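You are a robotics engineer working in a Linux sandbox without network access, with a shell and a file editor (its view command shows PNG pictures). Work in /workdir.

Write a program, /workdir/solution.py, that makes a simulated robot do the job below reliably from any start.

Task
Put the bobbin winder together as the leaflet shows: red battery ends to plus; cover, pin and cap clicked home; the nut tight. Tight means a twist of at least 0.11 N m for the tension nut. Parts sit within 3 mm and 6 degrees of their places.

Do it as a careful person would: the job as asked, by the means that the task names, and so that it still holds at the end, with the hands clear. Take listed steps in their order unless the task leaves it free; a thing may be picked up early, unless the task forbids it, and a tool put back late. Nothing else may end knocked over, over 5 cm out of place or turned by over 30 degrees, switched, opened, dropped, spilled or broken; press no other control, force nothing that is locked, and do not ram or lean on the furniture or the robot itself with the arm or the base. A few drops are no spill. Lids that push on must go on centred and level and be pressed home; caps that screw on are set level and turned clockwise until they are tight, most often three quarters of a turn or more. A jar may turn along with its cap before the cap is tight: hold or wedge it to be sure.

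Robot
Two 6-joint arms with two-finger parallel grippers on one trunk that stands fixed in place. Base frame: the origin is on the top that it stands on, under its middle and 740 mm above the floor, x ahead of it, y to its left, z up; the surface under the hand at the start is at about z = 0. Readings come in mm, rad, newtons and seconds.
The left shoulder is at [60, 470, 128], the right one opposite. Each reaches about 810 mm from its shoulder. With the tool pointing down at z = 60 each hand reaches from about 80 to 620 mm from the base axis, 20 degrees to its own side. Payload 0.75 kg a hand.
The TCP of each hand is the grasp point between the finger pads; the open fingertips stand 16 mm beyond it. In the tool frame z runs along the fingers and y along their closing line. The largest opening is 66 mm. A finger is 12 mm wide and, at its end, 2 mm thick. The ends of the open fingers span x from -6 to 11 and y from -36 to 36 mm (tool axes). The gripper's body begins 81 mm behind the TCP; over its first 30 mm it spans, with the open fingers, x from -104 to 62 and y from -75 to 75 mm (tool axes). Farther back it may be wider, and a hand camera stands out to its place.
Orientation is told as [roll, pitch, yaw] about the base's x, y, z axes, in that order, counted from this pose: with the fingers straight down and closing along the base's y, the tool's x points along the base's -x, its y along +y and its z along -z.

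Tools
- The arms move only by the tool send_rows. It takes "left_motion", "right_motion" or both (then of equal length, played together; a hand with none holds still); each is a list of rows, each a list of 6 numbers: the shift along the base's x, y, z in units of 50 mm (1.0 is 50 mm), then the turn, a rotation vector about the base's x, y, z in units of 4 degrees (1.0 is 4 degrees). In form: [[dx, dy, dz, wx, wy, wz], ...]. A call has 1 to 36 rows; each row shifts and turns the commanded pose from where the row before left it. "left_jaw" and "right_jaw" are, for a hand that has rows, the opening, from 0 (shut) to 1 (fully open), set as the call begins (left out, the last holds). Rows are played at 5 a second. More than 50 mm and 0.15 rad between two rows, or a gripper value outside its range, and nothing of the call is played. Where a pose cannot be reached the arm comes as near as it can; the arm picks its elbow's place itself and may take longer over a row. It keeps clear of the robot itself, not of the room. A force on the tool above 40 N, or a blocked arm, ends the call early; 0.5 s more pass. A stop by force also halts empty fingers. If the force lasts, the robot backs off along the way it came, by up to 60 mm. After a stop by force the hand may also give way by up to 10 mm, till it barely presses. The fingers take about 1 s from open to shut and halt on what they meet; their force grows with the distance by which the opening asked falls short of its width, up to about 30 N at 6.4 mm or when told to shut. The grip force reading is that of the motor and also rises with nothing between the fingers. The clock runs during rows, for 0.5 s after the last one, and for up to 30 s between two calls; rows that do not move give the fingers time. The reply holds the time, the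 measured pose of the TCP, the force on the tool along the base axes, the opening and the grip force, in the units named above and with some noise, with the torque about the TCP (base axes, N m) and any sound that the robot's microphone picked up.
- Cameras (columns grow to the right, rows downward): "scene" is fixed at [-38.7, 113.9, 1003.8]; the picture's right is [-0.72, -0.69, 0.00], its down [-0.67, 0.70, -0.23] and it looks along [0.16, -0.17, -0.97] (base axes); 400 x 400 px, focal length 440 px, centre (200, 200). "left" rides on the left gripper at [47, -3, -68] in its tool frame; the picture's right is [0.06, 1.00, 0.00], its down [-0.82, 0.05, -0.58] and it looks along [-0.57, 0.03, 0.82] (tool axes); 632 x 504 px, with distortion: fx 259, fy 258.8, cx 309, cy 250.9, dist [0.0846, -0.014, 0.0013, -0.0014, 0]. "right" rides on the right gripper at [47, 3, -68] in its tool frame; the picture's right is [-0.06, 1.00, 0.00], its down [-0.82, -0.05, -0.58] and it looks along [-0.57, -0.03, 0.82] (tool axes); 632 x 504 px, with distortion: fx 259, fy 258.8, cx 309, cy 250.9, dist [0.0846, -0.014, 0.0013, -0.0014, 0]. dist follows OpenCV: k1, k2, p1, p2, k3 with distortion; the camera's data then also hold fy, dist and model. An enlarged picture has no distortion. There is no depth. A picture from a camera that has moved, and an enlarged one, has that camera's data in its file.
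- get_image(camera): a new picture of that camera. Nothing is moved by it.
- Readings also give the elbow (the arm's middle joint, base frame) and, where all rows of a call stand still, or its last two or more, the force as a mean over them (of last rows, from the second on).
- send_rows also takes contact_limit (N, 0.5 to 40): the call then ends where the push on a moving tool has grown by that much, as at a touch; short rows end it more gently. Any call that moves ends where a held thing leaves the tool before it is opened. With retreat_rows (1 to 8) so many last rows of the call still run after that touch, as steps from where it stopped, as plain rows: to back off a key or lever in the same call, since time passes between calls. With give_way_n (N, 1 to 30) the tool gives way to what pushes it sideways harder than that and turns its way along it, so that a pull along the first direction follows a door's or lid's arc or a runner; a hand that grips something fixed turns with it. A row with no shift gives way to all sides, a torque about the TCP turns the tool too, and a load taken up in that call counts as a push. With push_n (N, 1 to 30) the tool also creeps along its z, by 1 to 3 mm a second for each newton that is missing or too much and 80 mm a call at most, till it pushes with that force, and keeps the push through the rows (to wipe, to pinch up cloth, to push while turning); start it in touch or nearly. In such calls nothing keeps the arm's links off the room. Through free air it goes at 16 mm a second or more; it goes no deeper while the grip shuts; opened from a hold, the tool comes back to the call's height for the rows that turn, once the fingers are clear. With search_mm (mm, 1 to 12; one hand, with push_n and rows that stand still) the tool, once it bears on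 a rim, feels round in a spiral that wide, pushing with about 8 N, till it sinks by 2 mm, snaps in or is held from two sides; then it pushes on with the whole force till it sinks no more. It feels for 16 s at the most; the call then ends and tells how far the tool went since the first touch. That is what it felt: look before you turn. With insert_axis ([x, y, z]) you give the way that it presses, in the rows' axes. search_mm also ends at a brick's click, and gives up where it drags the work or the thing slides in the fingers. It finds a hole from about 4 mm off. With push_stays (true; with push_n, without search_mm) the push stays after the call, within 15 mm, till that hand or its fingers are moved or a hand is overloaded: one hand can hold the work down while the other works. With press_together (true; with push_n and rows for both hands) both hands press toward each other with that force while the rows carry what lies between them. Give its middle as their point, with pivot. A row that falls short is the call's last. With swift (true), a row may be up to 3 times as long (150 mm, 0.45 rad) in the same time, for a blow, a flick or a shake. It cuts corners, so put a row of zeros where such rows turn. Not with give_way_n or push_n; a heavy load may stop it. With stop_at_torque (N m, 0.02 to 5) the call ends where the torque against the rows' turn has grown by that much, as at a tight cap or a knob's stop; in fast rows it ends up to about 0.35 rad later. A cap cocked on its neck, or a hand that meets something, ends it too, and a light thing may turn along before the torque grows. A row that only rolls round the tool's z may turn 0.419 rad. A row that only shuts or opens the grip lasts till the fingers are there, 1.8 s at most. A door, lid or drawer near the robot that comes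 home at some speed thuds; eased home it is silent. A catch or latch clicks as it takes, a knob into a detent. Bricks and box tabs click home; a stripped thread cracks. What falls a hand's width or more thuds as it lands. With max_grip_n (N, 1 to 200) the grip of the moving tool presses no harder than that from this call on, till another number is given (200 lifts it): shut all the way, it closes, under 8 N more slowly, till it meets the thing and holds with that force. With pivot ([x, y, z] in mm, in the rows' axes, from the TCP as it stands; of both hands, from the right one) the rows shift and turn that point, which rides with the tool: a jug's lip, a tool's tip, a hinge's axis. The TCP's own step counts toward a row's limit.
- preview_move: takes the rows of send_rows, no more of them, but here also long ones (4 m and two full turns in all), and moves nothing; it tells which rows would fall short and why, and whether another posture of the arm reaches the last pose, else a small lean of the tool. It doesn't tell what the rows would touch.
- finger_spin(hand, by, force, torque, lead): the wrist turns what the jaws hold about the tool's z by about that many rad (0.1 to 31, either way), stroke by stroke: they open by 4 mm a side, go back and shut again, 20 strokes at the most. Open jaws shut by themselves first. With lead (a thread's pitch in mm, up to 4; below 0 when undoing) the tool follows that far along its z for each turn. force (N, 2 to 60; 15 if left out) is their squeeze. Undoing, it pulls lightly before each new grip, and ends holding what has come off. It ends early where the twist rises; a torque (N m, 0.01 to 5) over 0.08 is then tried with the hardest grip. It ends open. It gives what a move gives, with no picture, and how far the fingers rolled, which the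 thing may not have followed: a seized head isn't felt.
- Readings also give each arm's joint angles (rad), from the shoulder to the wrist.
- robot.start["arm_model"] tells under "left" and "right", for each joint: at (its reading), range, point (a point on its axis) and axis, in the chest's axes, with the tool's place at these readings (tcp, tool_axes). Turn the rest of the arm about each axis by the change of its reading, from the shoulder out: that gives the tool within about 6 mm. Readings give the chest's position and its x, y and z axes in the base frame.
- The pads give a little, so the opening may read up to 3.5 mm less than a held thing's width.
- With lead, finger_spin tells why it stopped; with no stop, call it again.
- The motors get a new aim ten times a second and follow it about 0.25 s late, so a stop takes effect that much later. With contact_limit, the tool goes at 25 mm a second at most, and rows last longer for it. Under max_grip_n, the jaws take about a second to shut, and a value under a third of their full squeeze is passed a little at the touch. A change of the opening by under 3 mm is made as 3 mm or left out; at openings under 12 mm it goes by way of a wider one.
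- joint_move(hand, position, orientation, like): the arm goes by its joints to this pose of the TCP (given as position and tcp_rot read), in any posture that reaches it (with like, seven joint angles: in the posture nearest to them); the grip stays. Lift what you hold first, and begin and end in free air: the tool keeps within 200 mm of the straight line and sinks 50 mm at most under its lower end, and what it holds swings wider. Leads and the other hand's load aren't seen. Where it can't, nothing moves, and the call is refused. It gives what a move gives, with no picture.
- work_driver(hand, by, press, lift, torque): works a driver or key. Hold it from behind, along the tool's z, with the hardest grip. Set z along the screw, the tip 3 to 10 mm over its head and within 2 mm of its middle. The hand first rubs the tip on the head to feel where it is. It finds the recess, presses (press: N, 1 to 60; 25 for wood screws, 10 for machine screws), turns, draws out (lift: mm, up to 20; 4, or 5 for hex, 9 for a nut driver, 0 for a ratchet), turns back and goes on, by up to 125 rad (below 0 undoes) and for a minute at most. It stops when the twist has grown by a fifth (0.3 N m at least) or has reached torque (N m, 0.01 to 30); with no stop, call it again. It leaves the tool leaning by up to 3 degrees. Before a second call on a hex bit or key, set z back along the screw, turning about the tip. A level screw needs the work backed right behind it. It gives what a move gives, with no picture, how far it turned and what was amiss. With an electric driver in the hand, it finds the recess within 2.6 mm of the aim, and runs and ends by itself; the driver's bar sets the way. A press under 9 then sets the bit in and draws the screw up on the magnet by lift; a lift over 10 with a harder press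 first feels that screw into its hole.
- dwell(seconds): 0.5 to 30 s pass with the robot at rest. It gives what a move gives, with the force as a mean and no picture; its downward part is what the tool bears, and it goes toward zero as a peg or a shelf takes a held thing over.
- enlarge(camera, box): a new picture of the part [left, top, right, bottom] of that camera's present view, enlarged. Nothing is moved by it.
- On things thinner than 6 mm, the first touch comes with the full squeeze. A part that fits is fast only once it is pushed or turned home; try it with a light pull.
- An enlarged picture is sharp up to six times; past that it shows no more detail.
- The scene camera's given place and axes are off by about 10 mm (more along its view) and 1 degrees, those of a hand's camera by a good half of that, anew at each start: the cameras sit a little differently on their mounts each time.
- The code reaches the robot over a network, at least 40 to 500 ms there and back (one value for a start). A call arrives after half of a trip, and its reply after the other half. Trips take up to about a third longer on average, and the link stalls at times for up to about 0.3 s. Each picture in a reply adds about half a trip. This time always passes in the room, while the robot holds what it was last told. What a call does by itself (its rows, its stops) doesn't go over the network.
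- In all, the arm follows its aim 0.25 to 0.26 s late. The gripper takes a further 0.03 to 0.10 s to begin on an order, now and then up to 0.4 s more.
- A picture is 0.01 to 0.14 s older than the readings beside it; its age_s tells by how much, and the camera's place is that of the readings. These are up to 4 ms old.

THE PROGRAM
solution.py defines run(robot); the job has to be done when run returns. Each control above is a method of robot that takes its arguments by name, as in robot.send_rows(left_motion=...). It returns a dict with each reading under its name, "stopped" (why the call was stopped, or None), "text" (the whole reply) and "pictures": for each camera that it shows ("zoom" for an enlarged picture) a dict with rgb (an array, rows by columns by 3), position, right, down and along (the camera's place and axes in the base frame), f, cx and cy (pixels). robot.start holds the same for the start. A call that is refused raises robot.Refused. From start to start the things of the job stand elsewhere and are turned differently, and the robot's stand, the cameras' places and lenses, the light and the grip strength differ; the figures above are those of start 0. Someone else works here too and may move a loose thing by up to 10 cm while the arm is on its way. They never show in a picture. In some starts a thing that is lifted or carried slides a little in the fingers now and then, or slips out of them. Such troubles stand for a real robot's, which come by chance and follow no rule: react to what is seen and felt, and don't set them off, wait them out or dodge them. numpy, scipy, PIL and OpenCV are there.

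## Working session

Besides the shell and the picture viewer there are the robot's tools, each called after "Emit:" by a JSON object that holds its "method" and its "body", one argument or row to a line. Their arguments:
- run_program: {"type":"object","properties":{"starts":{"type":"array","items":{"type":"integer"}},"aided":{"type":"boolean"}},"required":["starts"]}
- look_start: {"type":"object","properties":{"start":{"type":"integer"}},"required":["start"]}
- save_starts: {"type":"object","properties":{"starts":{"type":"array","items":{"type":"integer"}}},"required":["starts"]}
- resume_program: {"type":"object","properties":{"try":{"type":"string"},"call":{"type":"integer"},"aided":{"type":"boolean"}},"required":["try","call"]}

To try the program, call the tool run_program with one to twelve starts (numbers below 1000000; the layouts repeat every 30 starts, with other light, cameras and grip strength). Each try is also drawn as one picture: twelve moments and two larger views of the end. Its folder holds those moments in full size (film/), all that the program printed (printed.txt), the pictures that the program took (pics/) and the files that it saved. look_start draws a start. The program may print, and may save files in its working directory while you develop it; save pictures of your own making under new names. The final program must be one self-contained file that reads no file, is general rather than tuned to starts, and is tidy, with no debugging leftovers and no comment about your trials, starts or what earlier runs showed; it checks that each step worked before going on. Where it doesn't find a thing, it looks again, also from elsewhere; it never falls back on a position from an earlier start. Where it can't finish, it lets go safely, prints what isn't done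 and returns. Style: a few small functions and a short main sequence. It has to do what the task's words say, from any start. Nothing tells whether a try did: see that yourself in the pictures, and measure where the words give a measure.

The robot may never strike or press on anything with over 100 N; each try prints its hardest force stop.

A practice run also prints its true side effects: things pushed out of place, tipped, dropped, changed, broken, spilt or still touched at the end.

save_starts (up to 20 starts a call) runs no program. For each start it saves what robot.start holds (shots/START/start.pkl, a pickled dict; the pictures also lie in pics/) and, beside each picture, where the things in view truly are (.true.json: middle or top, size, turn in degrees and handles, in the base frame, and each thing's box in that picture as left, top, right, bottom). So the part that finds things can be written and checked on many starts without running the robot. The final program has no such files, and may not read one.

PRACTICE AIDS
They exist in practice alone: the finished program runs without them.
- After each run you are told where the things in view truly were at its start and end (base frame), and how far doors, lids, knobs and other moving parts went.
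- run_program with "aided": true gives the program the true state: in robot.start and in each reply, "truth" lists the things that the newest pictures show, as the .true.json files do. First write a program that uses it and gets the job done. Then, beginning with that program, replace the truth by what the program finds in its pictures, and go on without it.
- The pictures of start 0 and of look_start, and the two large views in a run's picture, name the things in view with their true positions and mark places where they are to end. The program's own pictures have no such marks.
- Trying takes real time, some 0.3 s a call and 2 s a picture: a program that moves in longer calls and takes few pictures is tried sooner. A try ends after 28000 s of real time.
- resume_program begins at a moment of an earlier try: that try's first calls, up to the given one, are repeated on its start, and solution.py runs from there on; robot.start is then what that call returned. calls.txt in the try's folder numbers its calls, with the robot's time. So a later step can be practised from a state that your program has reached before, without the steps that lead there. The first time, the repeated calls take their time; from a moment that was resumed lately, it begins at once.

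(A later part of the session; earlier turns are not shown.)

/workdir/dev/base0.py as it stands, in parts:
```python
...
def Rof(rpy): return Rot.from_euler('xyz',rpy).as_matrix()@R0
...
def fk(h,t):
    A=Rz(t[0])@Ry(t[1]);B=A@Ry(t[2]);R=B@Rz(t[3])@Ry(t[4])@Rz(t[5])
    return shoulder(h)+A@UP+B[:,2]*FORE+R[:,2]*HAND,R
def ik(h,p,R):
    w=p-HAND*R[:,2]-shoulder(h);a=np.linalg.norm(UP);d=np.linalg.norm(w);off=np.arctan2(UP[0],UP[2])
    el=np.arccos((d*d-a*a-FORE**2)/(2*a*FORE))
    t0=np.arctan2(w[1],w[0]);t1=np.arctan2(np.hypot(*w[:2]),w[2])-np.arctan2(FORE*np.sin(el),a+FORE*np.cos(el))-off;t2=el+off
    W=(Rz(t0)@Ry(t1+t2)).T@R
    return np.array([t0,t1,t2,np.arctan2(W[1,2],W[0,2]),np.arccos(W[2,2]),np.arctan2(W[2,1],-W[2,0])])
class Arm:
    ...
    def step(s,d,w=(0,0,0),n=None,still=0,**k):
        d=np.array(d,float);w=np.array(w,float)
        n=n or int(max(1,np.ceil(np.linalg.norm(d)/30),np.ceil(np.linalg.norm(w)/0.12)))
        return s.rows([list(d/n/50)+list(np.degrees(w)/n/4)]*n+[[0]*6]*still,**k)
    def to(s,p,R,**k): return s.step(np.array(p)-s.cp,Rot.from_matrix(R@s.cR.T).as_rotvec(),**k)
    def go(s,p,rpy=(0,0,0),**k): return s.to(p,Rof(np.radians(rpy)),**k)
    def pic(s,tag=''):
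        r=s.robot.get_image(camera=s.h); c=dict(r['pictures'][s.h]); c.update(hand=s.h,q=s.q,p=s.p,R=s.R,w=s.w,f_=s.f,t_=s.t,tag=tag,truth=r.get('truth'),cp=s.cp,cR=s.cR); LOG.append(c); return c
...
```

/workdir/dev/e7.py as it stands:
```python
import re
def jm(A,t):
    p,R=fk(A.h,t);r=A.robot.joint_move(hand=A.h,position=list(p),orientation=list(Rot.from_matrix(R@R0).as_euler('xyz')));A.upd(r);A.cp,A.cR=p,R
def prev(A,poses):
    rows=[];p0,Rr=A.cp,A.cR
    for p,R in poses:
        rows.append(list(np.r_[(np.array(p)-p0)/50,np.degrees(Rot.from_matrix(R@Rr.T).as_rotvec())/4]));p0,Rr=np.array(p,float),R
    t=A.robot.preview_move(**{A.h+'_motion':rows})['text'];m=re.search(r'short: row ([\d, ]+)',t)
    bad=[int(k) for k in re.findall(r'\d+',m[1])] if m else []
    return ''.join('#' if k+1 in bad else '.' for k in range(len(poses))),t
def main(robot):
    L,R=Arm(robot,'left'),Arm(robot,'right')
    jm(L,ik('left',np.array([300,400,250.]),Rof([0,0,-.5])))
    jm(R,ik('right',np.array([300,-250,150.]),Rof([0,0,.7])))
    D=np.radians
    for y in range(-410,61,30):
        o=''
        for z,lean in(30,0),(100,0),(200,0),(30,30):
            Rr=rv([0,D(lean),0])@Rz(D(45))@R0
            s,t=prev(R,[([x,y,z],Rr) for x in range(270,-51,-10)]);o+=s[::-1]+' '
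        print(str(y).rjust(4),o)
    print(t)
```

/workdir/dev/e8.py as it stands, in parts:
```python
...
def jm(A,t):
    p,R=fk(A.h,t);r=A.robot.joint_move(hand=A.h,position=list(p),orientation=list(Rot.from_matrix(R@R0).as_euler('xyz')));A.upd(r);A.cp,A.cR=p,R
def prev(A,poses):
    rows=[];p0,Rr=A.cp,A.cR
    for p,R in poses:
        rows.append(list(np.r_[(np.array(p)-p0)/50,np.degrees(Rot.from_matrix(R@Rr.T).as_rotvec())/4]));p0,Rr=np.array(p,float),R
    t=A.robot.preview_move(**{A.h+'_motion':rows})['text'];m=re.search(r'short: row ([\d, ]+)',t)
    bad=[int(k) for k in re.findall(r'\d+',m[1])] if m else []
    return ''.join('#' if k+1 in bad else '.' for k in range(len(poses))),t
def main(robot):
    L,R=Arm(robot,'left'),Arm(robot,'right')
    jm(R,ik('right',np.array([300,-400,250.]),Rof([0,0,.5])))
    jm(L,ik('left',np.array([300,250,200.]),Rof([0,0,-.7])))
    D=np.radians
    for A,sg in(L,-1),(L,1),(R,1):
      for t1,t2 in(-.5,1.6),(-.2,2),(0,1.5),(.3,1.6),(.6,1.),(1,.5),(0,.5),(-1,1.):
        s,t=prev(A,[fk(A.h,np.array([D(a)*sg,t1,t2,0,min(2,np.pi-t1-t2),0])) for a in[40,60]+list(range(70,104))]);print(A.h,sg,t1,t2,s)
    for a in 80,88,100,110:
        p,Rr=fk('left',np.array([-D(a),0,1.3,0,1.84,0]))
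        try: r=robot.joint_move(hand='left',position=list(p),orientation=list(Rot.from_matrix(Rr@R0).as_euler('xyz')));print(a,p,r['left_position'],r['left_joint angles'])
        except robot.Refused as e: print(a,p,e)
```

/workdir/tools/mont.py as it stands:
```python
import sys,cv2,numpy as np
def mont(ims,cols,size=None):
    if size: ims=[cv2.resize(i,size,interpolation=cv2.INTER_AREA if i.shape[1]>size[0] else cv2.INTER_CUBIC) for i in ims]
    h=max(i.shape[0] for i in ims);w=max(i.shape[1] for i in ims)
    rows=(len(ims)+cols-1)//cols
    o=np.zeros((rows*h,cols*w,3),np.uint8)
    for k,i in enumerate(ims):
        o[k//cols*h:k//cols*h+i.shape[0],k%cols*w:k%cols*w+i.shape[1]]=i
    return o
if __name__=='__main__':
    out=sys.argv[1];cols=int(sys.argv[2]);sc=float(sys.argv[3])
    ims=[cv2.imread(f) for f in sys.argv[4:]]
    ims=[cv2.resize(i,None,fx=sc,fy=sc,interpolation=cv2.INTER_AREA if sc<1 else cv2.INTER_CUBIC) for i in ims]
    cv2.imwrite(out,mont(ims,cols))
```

Emit:
{"method": "run_program", "body": {
  "starts": [14]
}}

```text
start 14: the program ran to its end; ended at 8 s after 30 calls; force stops 0; side effects: none; picture: runs/015_start14/film.png
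truly, at the start (base frame, mm): bobbin winder body middle [115.0, 215.0, 42.0], turned 83.0 degrees; battery middle [159.0, -50.0, 15.0], turned 166.0 degrees; battery middle [104.0, -50.0, 15.0], turned 166.0 degrees; spool rest middle [284.0, -105.0, 19.0], turned -90.0 degrees; piecing thread spool middle [-21.0, -93.0, 28.0], turned 90.0 degrees; tension disc middle [219.0, -40.0, 18.0], turned -90.0 degrees; tension disc middle [219.0, -90.0, 18.0], turned -90.0 degrees; tension spring middle [219.0, -140.0, 15.0], turned -90.0 degrees; large bobbin middle [219.0, -240.0, 20.0], turned -90.0 degrees; battery cover middle [284.0, -367.0, 10.0], turned 167.0 degrees; spool pin middle [284.0, -240.0, 57.0], turned -90.0 degrees; spool cap middle [320.0, -184.0, 19.0], turned -158.0 degrees; tension nut middle [153.0, -171.0, 16.0], turned 19.0 degrees; bobbin winder leaflet middle [459.0, -33.0, 133.0], turned -90.0 degrees; grey parts tray middle [194.0, -140.0, 13.0], turned -90.0 degrees
truly, at the end (base frame, mm): bobbin winder body middle [115.0, 215.0, 42.0], turned 83.0 degrees; battery middle [159.0, -50.0, 15.0], turned 166.0 degrees; battery middle [104.0, -50.0, 15.0], turned 166.0 degrees; spool rest middle [284.0, -105.0, 19.0], turned -90.0 degrees; piecing thread spool middle [-21.0, -93.0, 28.0], turned 90.0 degrees; tension disc middle [219.0, -40.0, 18.0], turned -90.0 degrees; tension disc middle [219.0, -90.0, 18.0], turned -90.0 degrees; tension spring middle [219.0, -140.0, 15.0], turned -90.0 degrees; large bobbin middle [219.0, -240.0, 20.0], turned -90.0 degrees; battery cover middle [284.0, -367.0, 10.0], turned 167.0 degrees; spool pin middle [284.0, -240.0, 57.0], turned -90.0 degrees; spool cap middle [320.0, -184.0, 19.0], turned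 -158.0 degrees; tension nut middle [153.0, -171.0, 16.0], turned 19.0 degrees; bobbin winder leaflet middle [459.0, -33.0, 133.0], turned -90.0 degrees; grey parts tray middle [194.0, -140.0, 13.0], turned -90.0 degrees
left -1 -0.5 1.6 ..........##########################
left -1 -0.2 2 ..........##########################
left -1 0 1.5 ..........##########################
left -1 0.3 1.6 ..........##########################
left -1 0.6 1.0 ..........##########################
left -1 1 0.5 ..........##########################
left -1 0 0.5 ..........##########################
left -1 -1 1.0 #######.....########################
left 1 -0.5 1.6 ..##################################
left 1 -0.2 2 ..##################################
left 1 0 1.5 ..##################################
left 1 0.3 1.6 ..##################################
left 1 0.6 1.0 ..##################################
left 1 1 0.5 ..##################################
left 1 0 0.5 ..##################################
left 1 -1 1.0 ####################################
right 1 -0.5 1.6 ..........##########################
right 1 -0.2 2 ..........##########################
right 1 0 1.5 ..........##########################
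right 1 0.3 1.6 ..........##########################
right 1 0.6 1.0 ..........##########################
right 1 1 0.5 ..........##########################
right 1 0 0.5 ..........##########################
right 1 -1 1.0 ####################################
80 [120.59 126.37 308.45] it found no way there; nothing moved
88 [ 72.18 121.28 308.45] it found no way there; nothing moved
100 [ -0.59 126.37 308.45] it found no way there; nothing moved
110 [-59.34 142.11 308.45] it found no way there; nothing moved
```

```bash
cd /workdir; python - <<'EOF'
s=open('/workdir/dev/e7.py').read()
s=s[:s.index('def main')]+'''def main(robot):
    L,R=Arm(robot,'left'),Arm(robot,'right')
    jm(R,ik('right',np.array([300,-400,250.]),Rof([0,0,.5])))
    jm(L,ik('left',np.array([300,250,200.]),Rof([0,0,-.7])))
    D=np.radians
    for a in(76,77,77.5,78,80,83,86,90,95,100,110,125,150,-62,-66,-70,-90):
        s,t=prev(L,[fk('left',np.array([-D(b),0.2,1.6,0,np.pi-1.8,0])) for b in (np.clip(a,-50,60),a)]);print(a,s,t[32:])
    print(prev(L,[([250,150,60],Rof([0,0,-1])),([75,27,60],Rof([0,0,-1]))])[1])
    try: robot.joint_move(hand='left',position=[1200,0,100],orientation=[0,0,0])
    except robot.Refused as e: print(e)
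    L.to(*fk('left',np.array([-D(74),0.0,1.4,0,np.pi-1.4,0])))
    for i in range(3):
        r=L.to(*fk('left',np.array([-D(77+3*i),0.0,1.4,0,np.pi-1.4,0])));print(np.degrees(L.q),L.f)
    R.to(*fk('right',np.array([D(70),0.3,.3,0,1.2,0])),jaw=0);R.pic()
'''
open('/workdir/dev/e8.py','w').write(s)
EOF
cat dev/base0.py dev/e8.py > solution.py
```

```text
(no output)
```

Emit:
{"method": "run_program", "body": {
  "starts": [8]
}}

```text
start 8: the program ran to its end; ended at 16 s after 27 calls; force stops 0; side effects: none; picture: runs/016_start8/film.png
truly, at the start (base frame, mm): bobbin winder body middle [190.0, 206.0, 42.0], turned 74.0 degrees; battery middle [159.0, -50.0, 15.0], turned 162.0 degrees; battery middle [104.0, -50.0, 15.0], turned 162.0 degrees; spool rest middle [284.0, -105.0, 19.0], turned -90.0 degrees; piecing thread spool middle [424.0, -247.0, 28.0], turned -14.0 degrees; tension disc middle [219.0, -40.0, 18.0], turned -90.0 degrees; tension disc middle [219.0, -90.0, 18.0], turned -90.0 degrees; tension spring middle [175.0, -119.0, 15.0], turned 23.0 degrees; large bobbin middle [219.0, -240.0, 20.0], turned -90.0 degrees; battery cover middle [129.0, -190.0, 18.0], turned -90.0 degrees; spool pin middle [284.0, -240.0, 57.0], turned -90.0 degrees; spool cap middle [270.0, -13.0, 18.0], turned 109.0 degrees; tension nut middle [192.0, -194.0, 16.0], turned 137.0 degrees; bobbin winder leaflet middle [482.0, 50.0, 133.0], turned -92.0 degrees; grey parts tray middle [194.0, -140.0, 13.0], turned -90.0 degrees
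truly, at the end (base frame, mm): bobbin winder body middle [190.0, 206.0, 42.0], turned 74.0 degrees; battery middle [159.0, -50.0, 15.0], turned 162.0 degrees; battery middle [104.0, -50.0, 15.0], turned 162.0 degrees; spool rest middle [284.0, -105.0, 19.0], turned -90.0 degrees; piecing thread spool middle [424.0, -247.0, 28.0], turned -14.0 degrees; tension disc middle [219.0, -40.0, 18.0], turned -90.0 degrees; tension disc middle [219.0, -90.0, 18.0], turned -90.0 degrees; tension spring middle [175.0, -119.0, 15.0], turned 23.0 degrees; large bobbin middle [219.0, -240.0, 20.0], turned -90.0 degrees; battery cover middle [129.0, -190.0, 18.0], turned -90.0 degrees; spool pin middle [284.0, -240.0, 57.0], turned -90.0 degrees; spool cap middle [270.0, -13.0, 18.0], turned 109.0 degrees; tension nut middle [192.0, -194.0, 16.0], turned 137.0 degrees; grey parts tray middle [194.0, -140.0, 13.0], turned -90.0 degrees; bobbin winder leaflet middle [482.0, 50.0, 133.0], turned -92.0 degrees
m and 0.017 rad; no clear posture reaches the last pose from here; it does with the tool turned by [-0.052, 0.262, 0.0] rad about the base axes)
80 .# 2 (row 2: the arm would meet the robot's body; short by 24.0 mm and 0.052 rad; no clear posture reaches the last pose from here; it does with the tool turned by [-0.052, 0.262, 0.0] rad about the base axes)
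83 .# 2 (row 2: the arm would meet the robot's body; short by 46.0 mm and 0.122 rad; no clear posture reaches the last pose from here; it does with the tool turned by [-0.035, 0.262, 0.0] rad about the base axes)
86 .# 2 (row 2: the arm would meet the robot's body; short by 67.0 mm and 0.157 rad; no clear posture reaches the last pose from here; it does with the tool turned by [-0.035, 0.524, 0.0] rad about the base axes)
90 .# 2 (row 2: the arm would meet the robot's body; short by 94.0 mm and 0.227 rad; no clear posture reaches the last pose from here; it does with the tool turned by [0.0, 0.524, 0.0] rad about the base axes)
95 .# 2 (row 2: the arm would meet the robot's body; short by 130.0 mm and 0.314 rad; no clear posture reaches the last pose from here)
100 .# 2 (row 2: the arm would meet the robot's body; short by 163.0 mm and 0.401 rad; no clear posture reaches the last pose from here)
110 .# 2 (row 2: the arm would meet the robot's body; short by 228.0 mm and 0.576 rad; no clear posture reaches the last pose from here)
125 .# 2 (row 2: the arm would meet the robot's body; short by 319.0 mm and 0.82 rad; no clear posture reaches the last pose from here)
150 .# 2 (row 2: the arm would meet the robot's body; short by 447.0 mm and 1.222 rad; no clear posture reaches the last pose from here)
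-62 .. 
-66 .. 
-70 .# 2 (row 2: the arm would meet the robot's body; short by 31.0 mm and 0.07 rad; no clear posture reaches the last pose from here; it does with the tool turned by [-0.105, 0.244, 0.0] rad about the base axes)
-90 .# 2 (row 2: the arm would meet the robot's body; short by 169.0 mm and 0.419 rad; no clear posture reaches the last pose from here)
left hand would fall short: row 2 (row 2: the arm would meet the robot's body; short by 94.0 mm and 0.0 rad; no clear posture reaches the last pose from here; it does with the tool turned by [-0.279, 0.436, 0.0] rad about the base axes)
it found no way there; nothing moved
[76.38 -0.11  0.   81.47  0.   99.41 -0.11] [-1.2  4.4 -2.9]
[76.49 -0.11  0.   81.42  0.   99.41 -0.11] [-0.6  5.1 -2.3]
[76.72  0.29  0.   80.9  -0.11 99.81  0.  ] [-1.2  5.1 -4.4]
```

```bash
cd /workdir; head -4 runs/016_start8/printed.txt | cut -c1-250; ls runs/016_start8/pics runs/016_start8/film; python tools/mont.py view/a.png 2 1.5 runs/016_start8/film/$(ls runs/016_start8/film | grep -v json | tail -1) shots/9/pics/*scene.png runs/016_start8/pics/$(ls runs/016_start8/pics | grep png | tail -1)
```

```text
76 .. 
77 .. 
77.5 .# 2 (row 2: the arm would meet the robot's body; short by 7.0 mm and 0.017 rad; no clear posture reaches the last pose from here; it does with the tool turned by [-0.052, 0.262, 0.0] rad about the base axes)
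78 .# 2 (row 2: the arm would meet the robot's body; short by 10.0 mm and 0.017 rad; no clear posture reaches the last pose from here; it does with the tool turned by [-0.052, 0.262, 0.0] rad about the base axes)
runs/016_start8/film:
00_0s.png
01_0s.png
02_5s.png
03_5s.png
04_5s.png
05_11s.png
06_11s.png
07_16s.png
08_16s.png
09_16s.png
10_16s.png
11_16s.png

runs/016_start8/pics:
000_left.json
000_left.png
000_right.json
000_right.png
000_scene.json
000_scene.png
030_right.json
030_right.png
```

View /workdir/view/a.png

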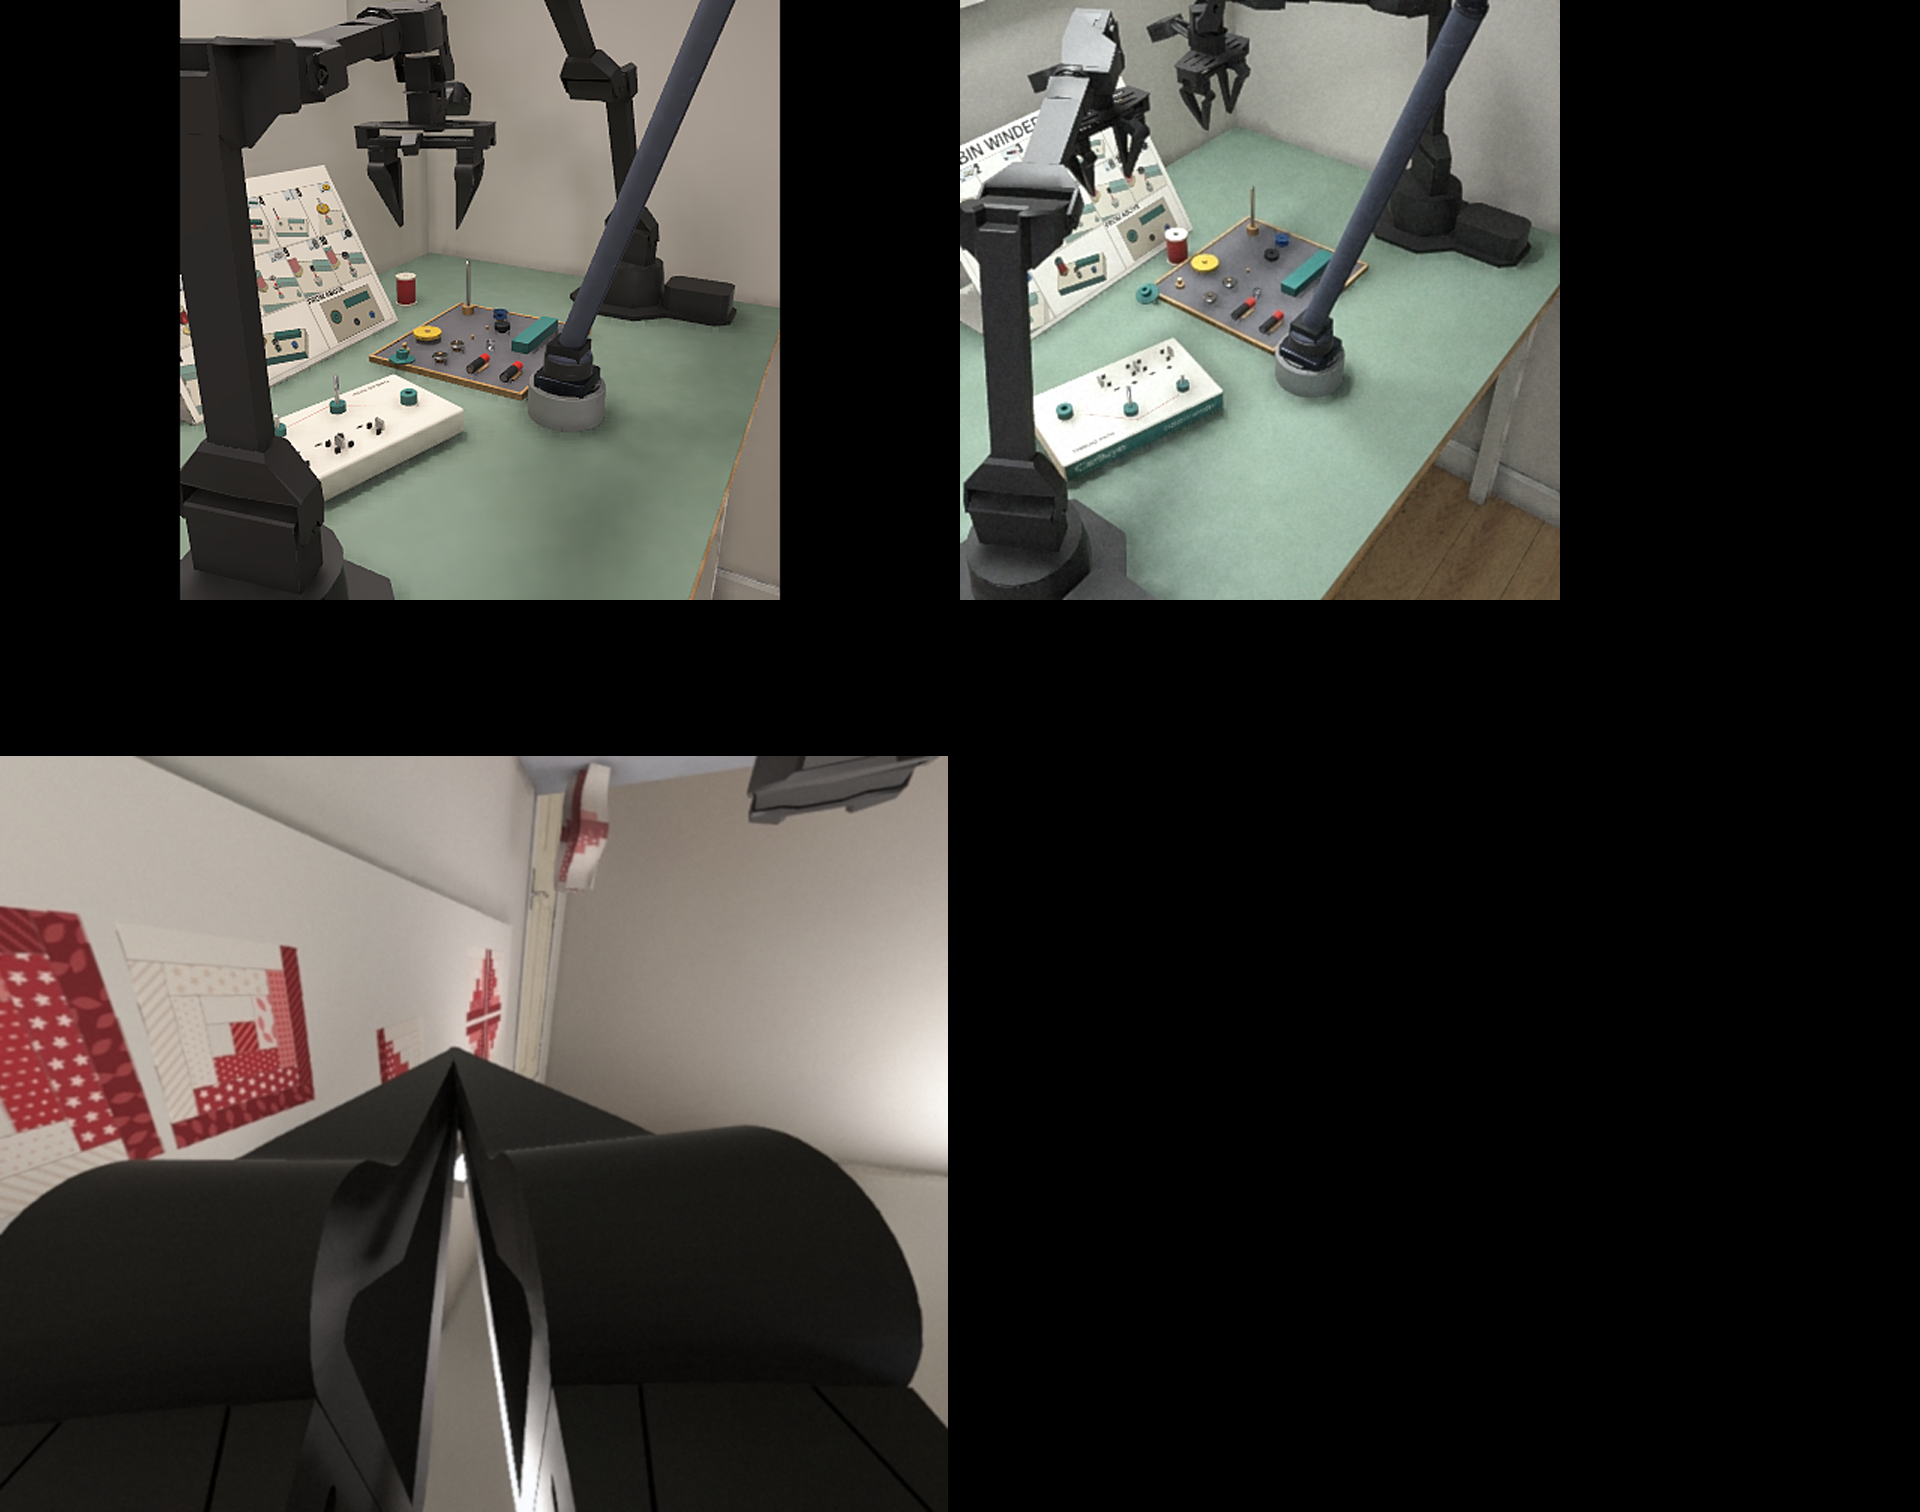

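```bash
cd /workdir
python - <<'EOF'
s=open('/workdir/dev/e7.py').read()
s=s[:s.index('def main')]+'''def main(robot):
    L,R=Arm(robot,'left'),Arm(robot,'right')
    jm(L,ik('left',np.array([235,275,150.]),Rof([0,0,0])))
    L.go([235,275,42],jaw=0,still=3)
    for i in range(9):
        r=L.step([0,-10,0],n=3,still=2);print(L.p,L.f,r['left_mean force'])
    L.step([0,30,0]);L.step([0,0,100]);L.pic()
'''
open('/workdir/dev/e8.py','w').write(s)
EOF
cat dev/base0.py dev/e8.py > solution.py
```

```text
(no output)
```

Emit:
{"method": "run_program", "body": {
  "starts": [6]
}}

```text
start 6: the program ran to its end; ended at 23 s after 14 calls; force stops 0; side effects: none; picture: runs/017_start6/film.png
truly, at the start (base frame, mm): bobbin winder body middle [227.0, 104.0, 42.0], turned -93.0 degrees; battery middle [247.0, -112.0, 15.0], turned 122.0 degrees; battery middle [192.0, -115.0, 15.0], turned 122.0 degrees; spool rest middle [374.0, -162.0, 19.0], turned -88.0 degrees; piecing thread spool middle [377.0, -16.0, 28.0], turned 121.0 degrees; tension disc middle [306.0, -100.0, 18.0], turned -88.0 degrees; tension disc middle [308.0, -150.0, 18.0], turned -88.0 degrees; tension spring middle [276.0, -239.0, 15.0], turned 2.0 degrees; large bobbin middle [314.0, -300.0, 20.0], turned -88.0 degrees; battery cover middle [209.0, -271.0, 18.0], turned -111.0 degrees; spool pin middle [379.0, -297.0, 57.0], turned -88.0 degrees; spool cap middle [464.0, -326.0, 8.0], turned -8.0 degrees; tension nut middle [312.0, -250.0, 16.0], turned -88.0 degrees; grey parts tray middle [285.0, -201.0, 13.0], turned -88.0 degrees; bobbin winder leaflet middle [544.0, -34.0, 133.0], turned -92.0 degrees
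truly, at the end (base frame, mm): bobbin winder body middle [229.0, 71.0, 42.0], turned -94.0 degrees; battery middle [247.0, -112.0, 15.0], turned 122.0 degrees; battery middle [192.0, -115.0, 15.0], turned 122.0 degrees; spool rest middle [374.0, -162.0, 19.0], turned -88.0 degrees; piecing thread spool middle [377.0, -16.0, 28.0], turned 121.0 degrees; tension disc middle [306.0, -100.0, 18.0], turned -88.0 degrees; tension disc middle [308.0, -150.0, 18.0], turned -88.0 degrees; tension spring middle [276.0, -239.0, 15.0], turned 2.0 degrees; large bobbin middle [314.0, -300.0, 20.0], turned -88.0 degrees; battery cover middle [209.0, -271.0, 18.0], turned -111.0 degrees; spool pin middle [379.0, -297.0, 57.0], turned -88.0 degrees; spool cap middle [464.0, -326.0, 8.0], turned -8.0 degrees; tension nut middle [312.0, -250.0, 16.0], turned -88.0 degrees; grey parts tray middle [285.0, -201.0, 13.0], turned -88.0 degrees; bobbin winder leaflet middle [544.0, -34.0, 133.0], turned -92.0 degrees
[232.5 269.1  39. ] [-2.5  4.4 -0.7] [-2.65, 3.99, -0.19]
[232.8 258.8  39.1] [-3.2  4.1  0.7] [-2.95, 4.07, -0.57]
[233.2 249.   39.1] [-2.3  4.2 -0.5] [-2.75, 3.89, -0.46]
[233.2 239.4  38.9] [-2.9  3.7 -0.8] [-2.68, 3.99, -0.75]
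[232.9 231.1  39.3] [-3.4  8.3  2.7] [-3.17, 7.57, 2.15]
[233.8 227.7  39.5] [-5.3 18.8 10. ] [-5.36, 17.96, 8.99]
[235.3 218.   39.7] [-3.7 21.4 12.9] [-5.03, 20.56, 12.15]
[236.3 207.8  39.8] [-3.1 18.3 10.6] [-3.35, 17.85, 8.24]
[236.5 198.   39.8] [-3.2 19.2 10.6] [-2.79, 19.19, 10.33]
```

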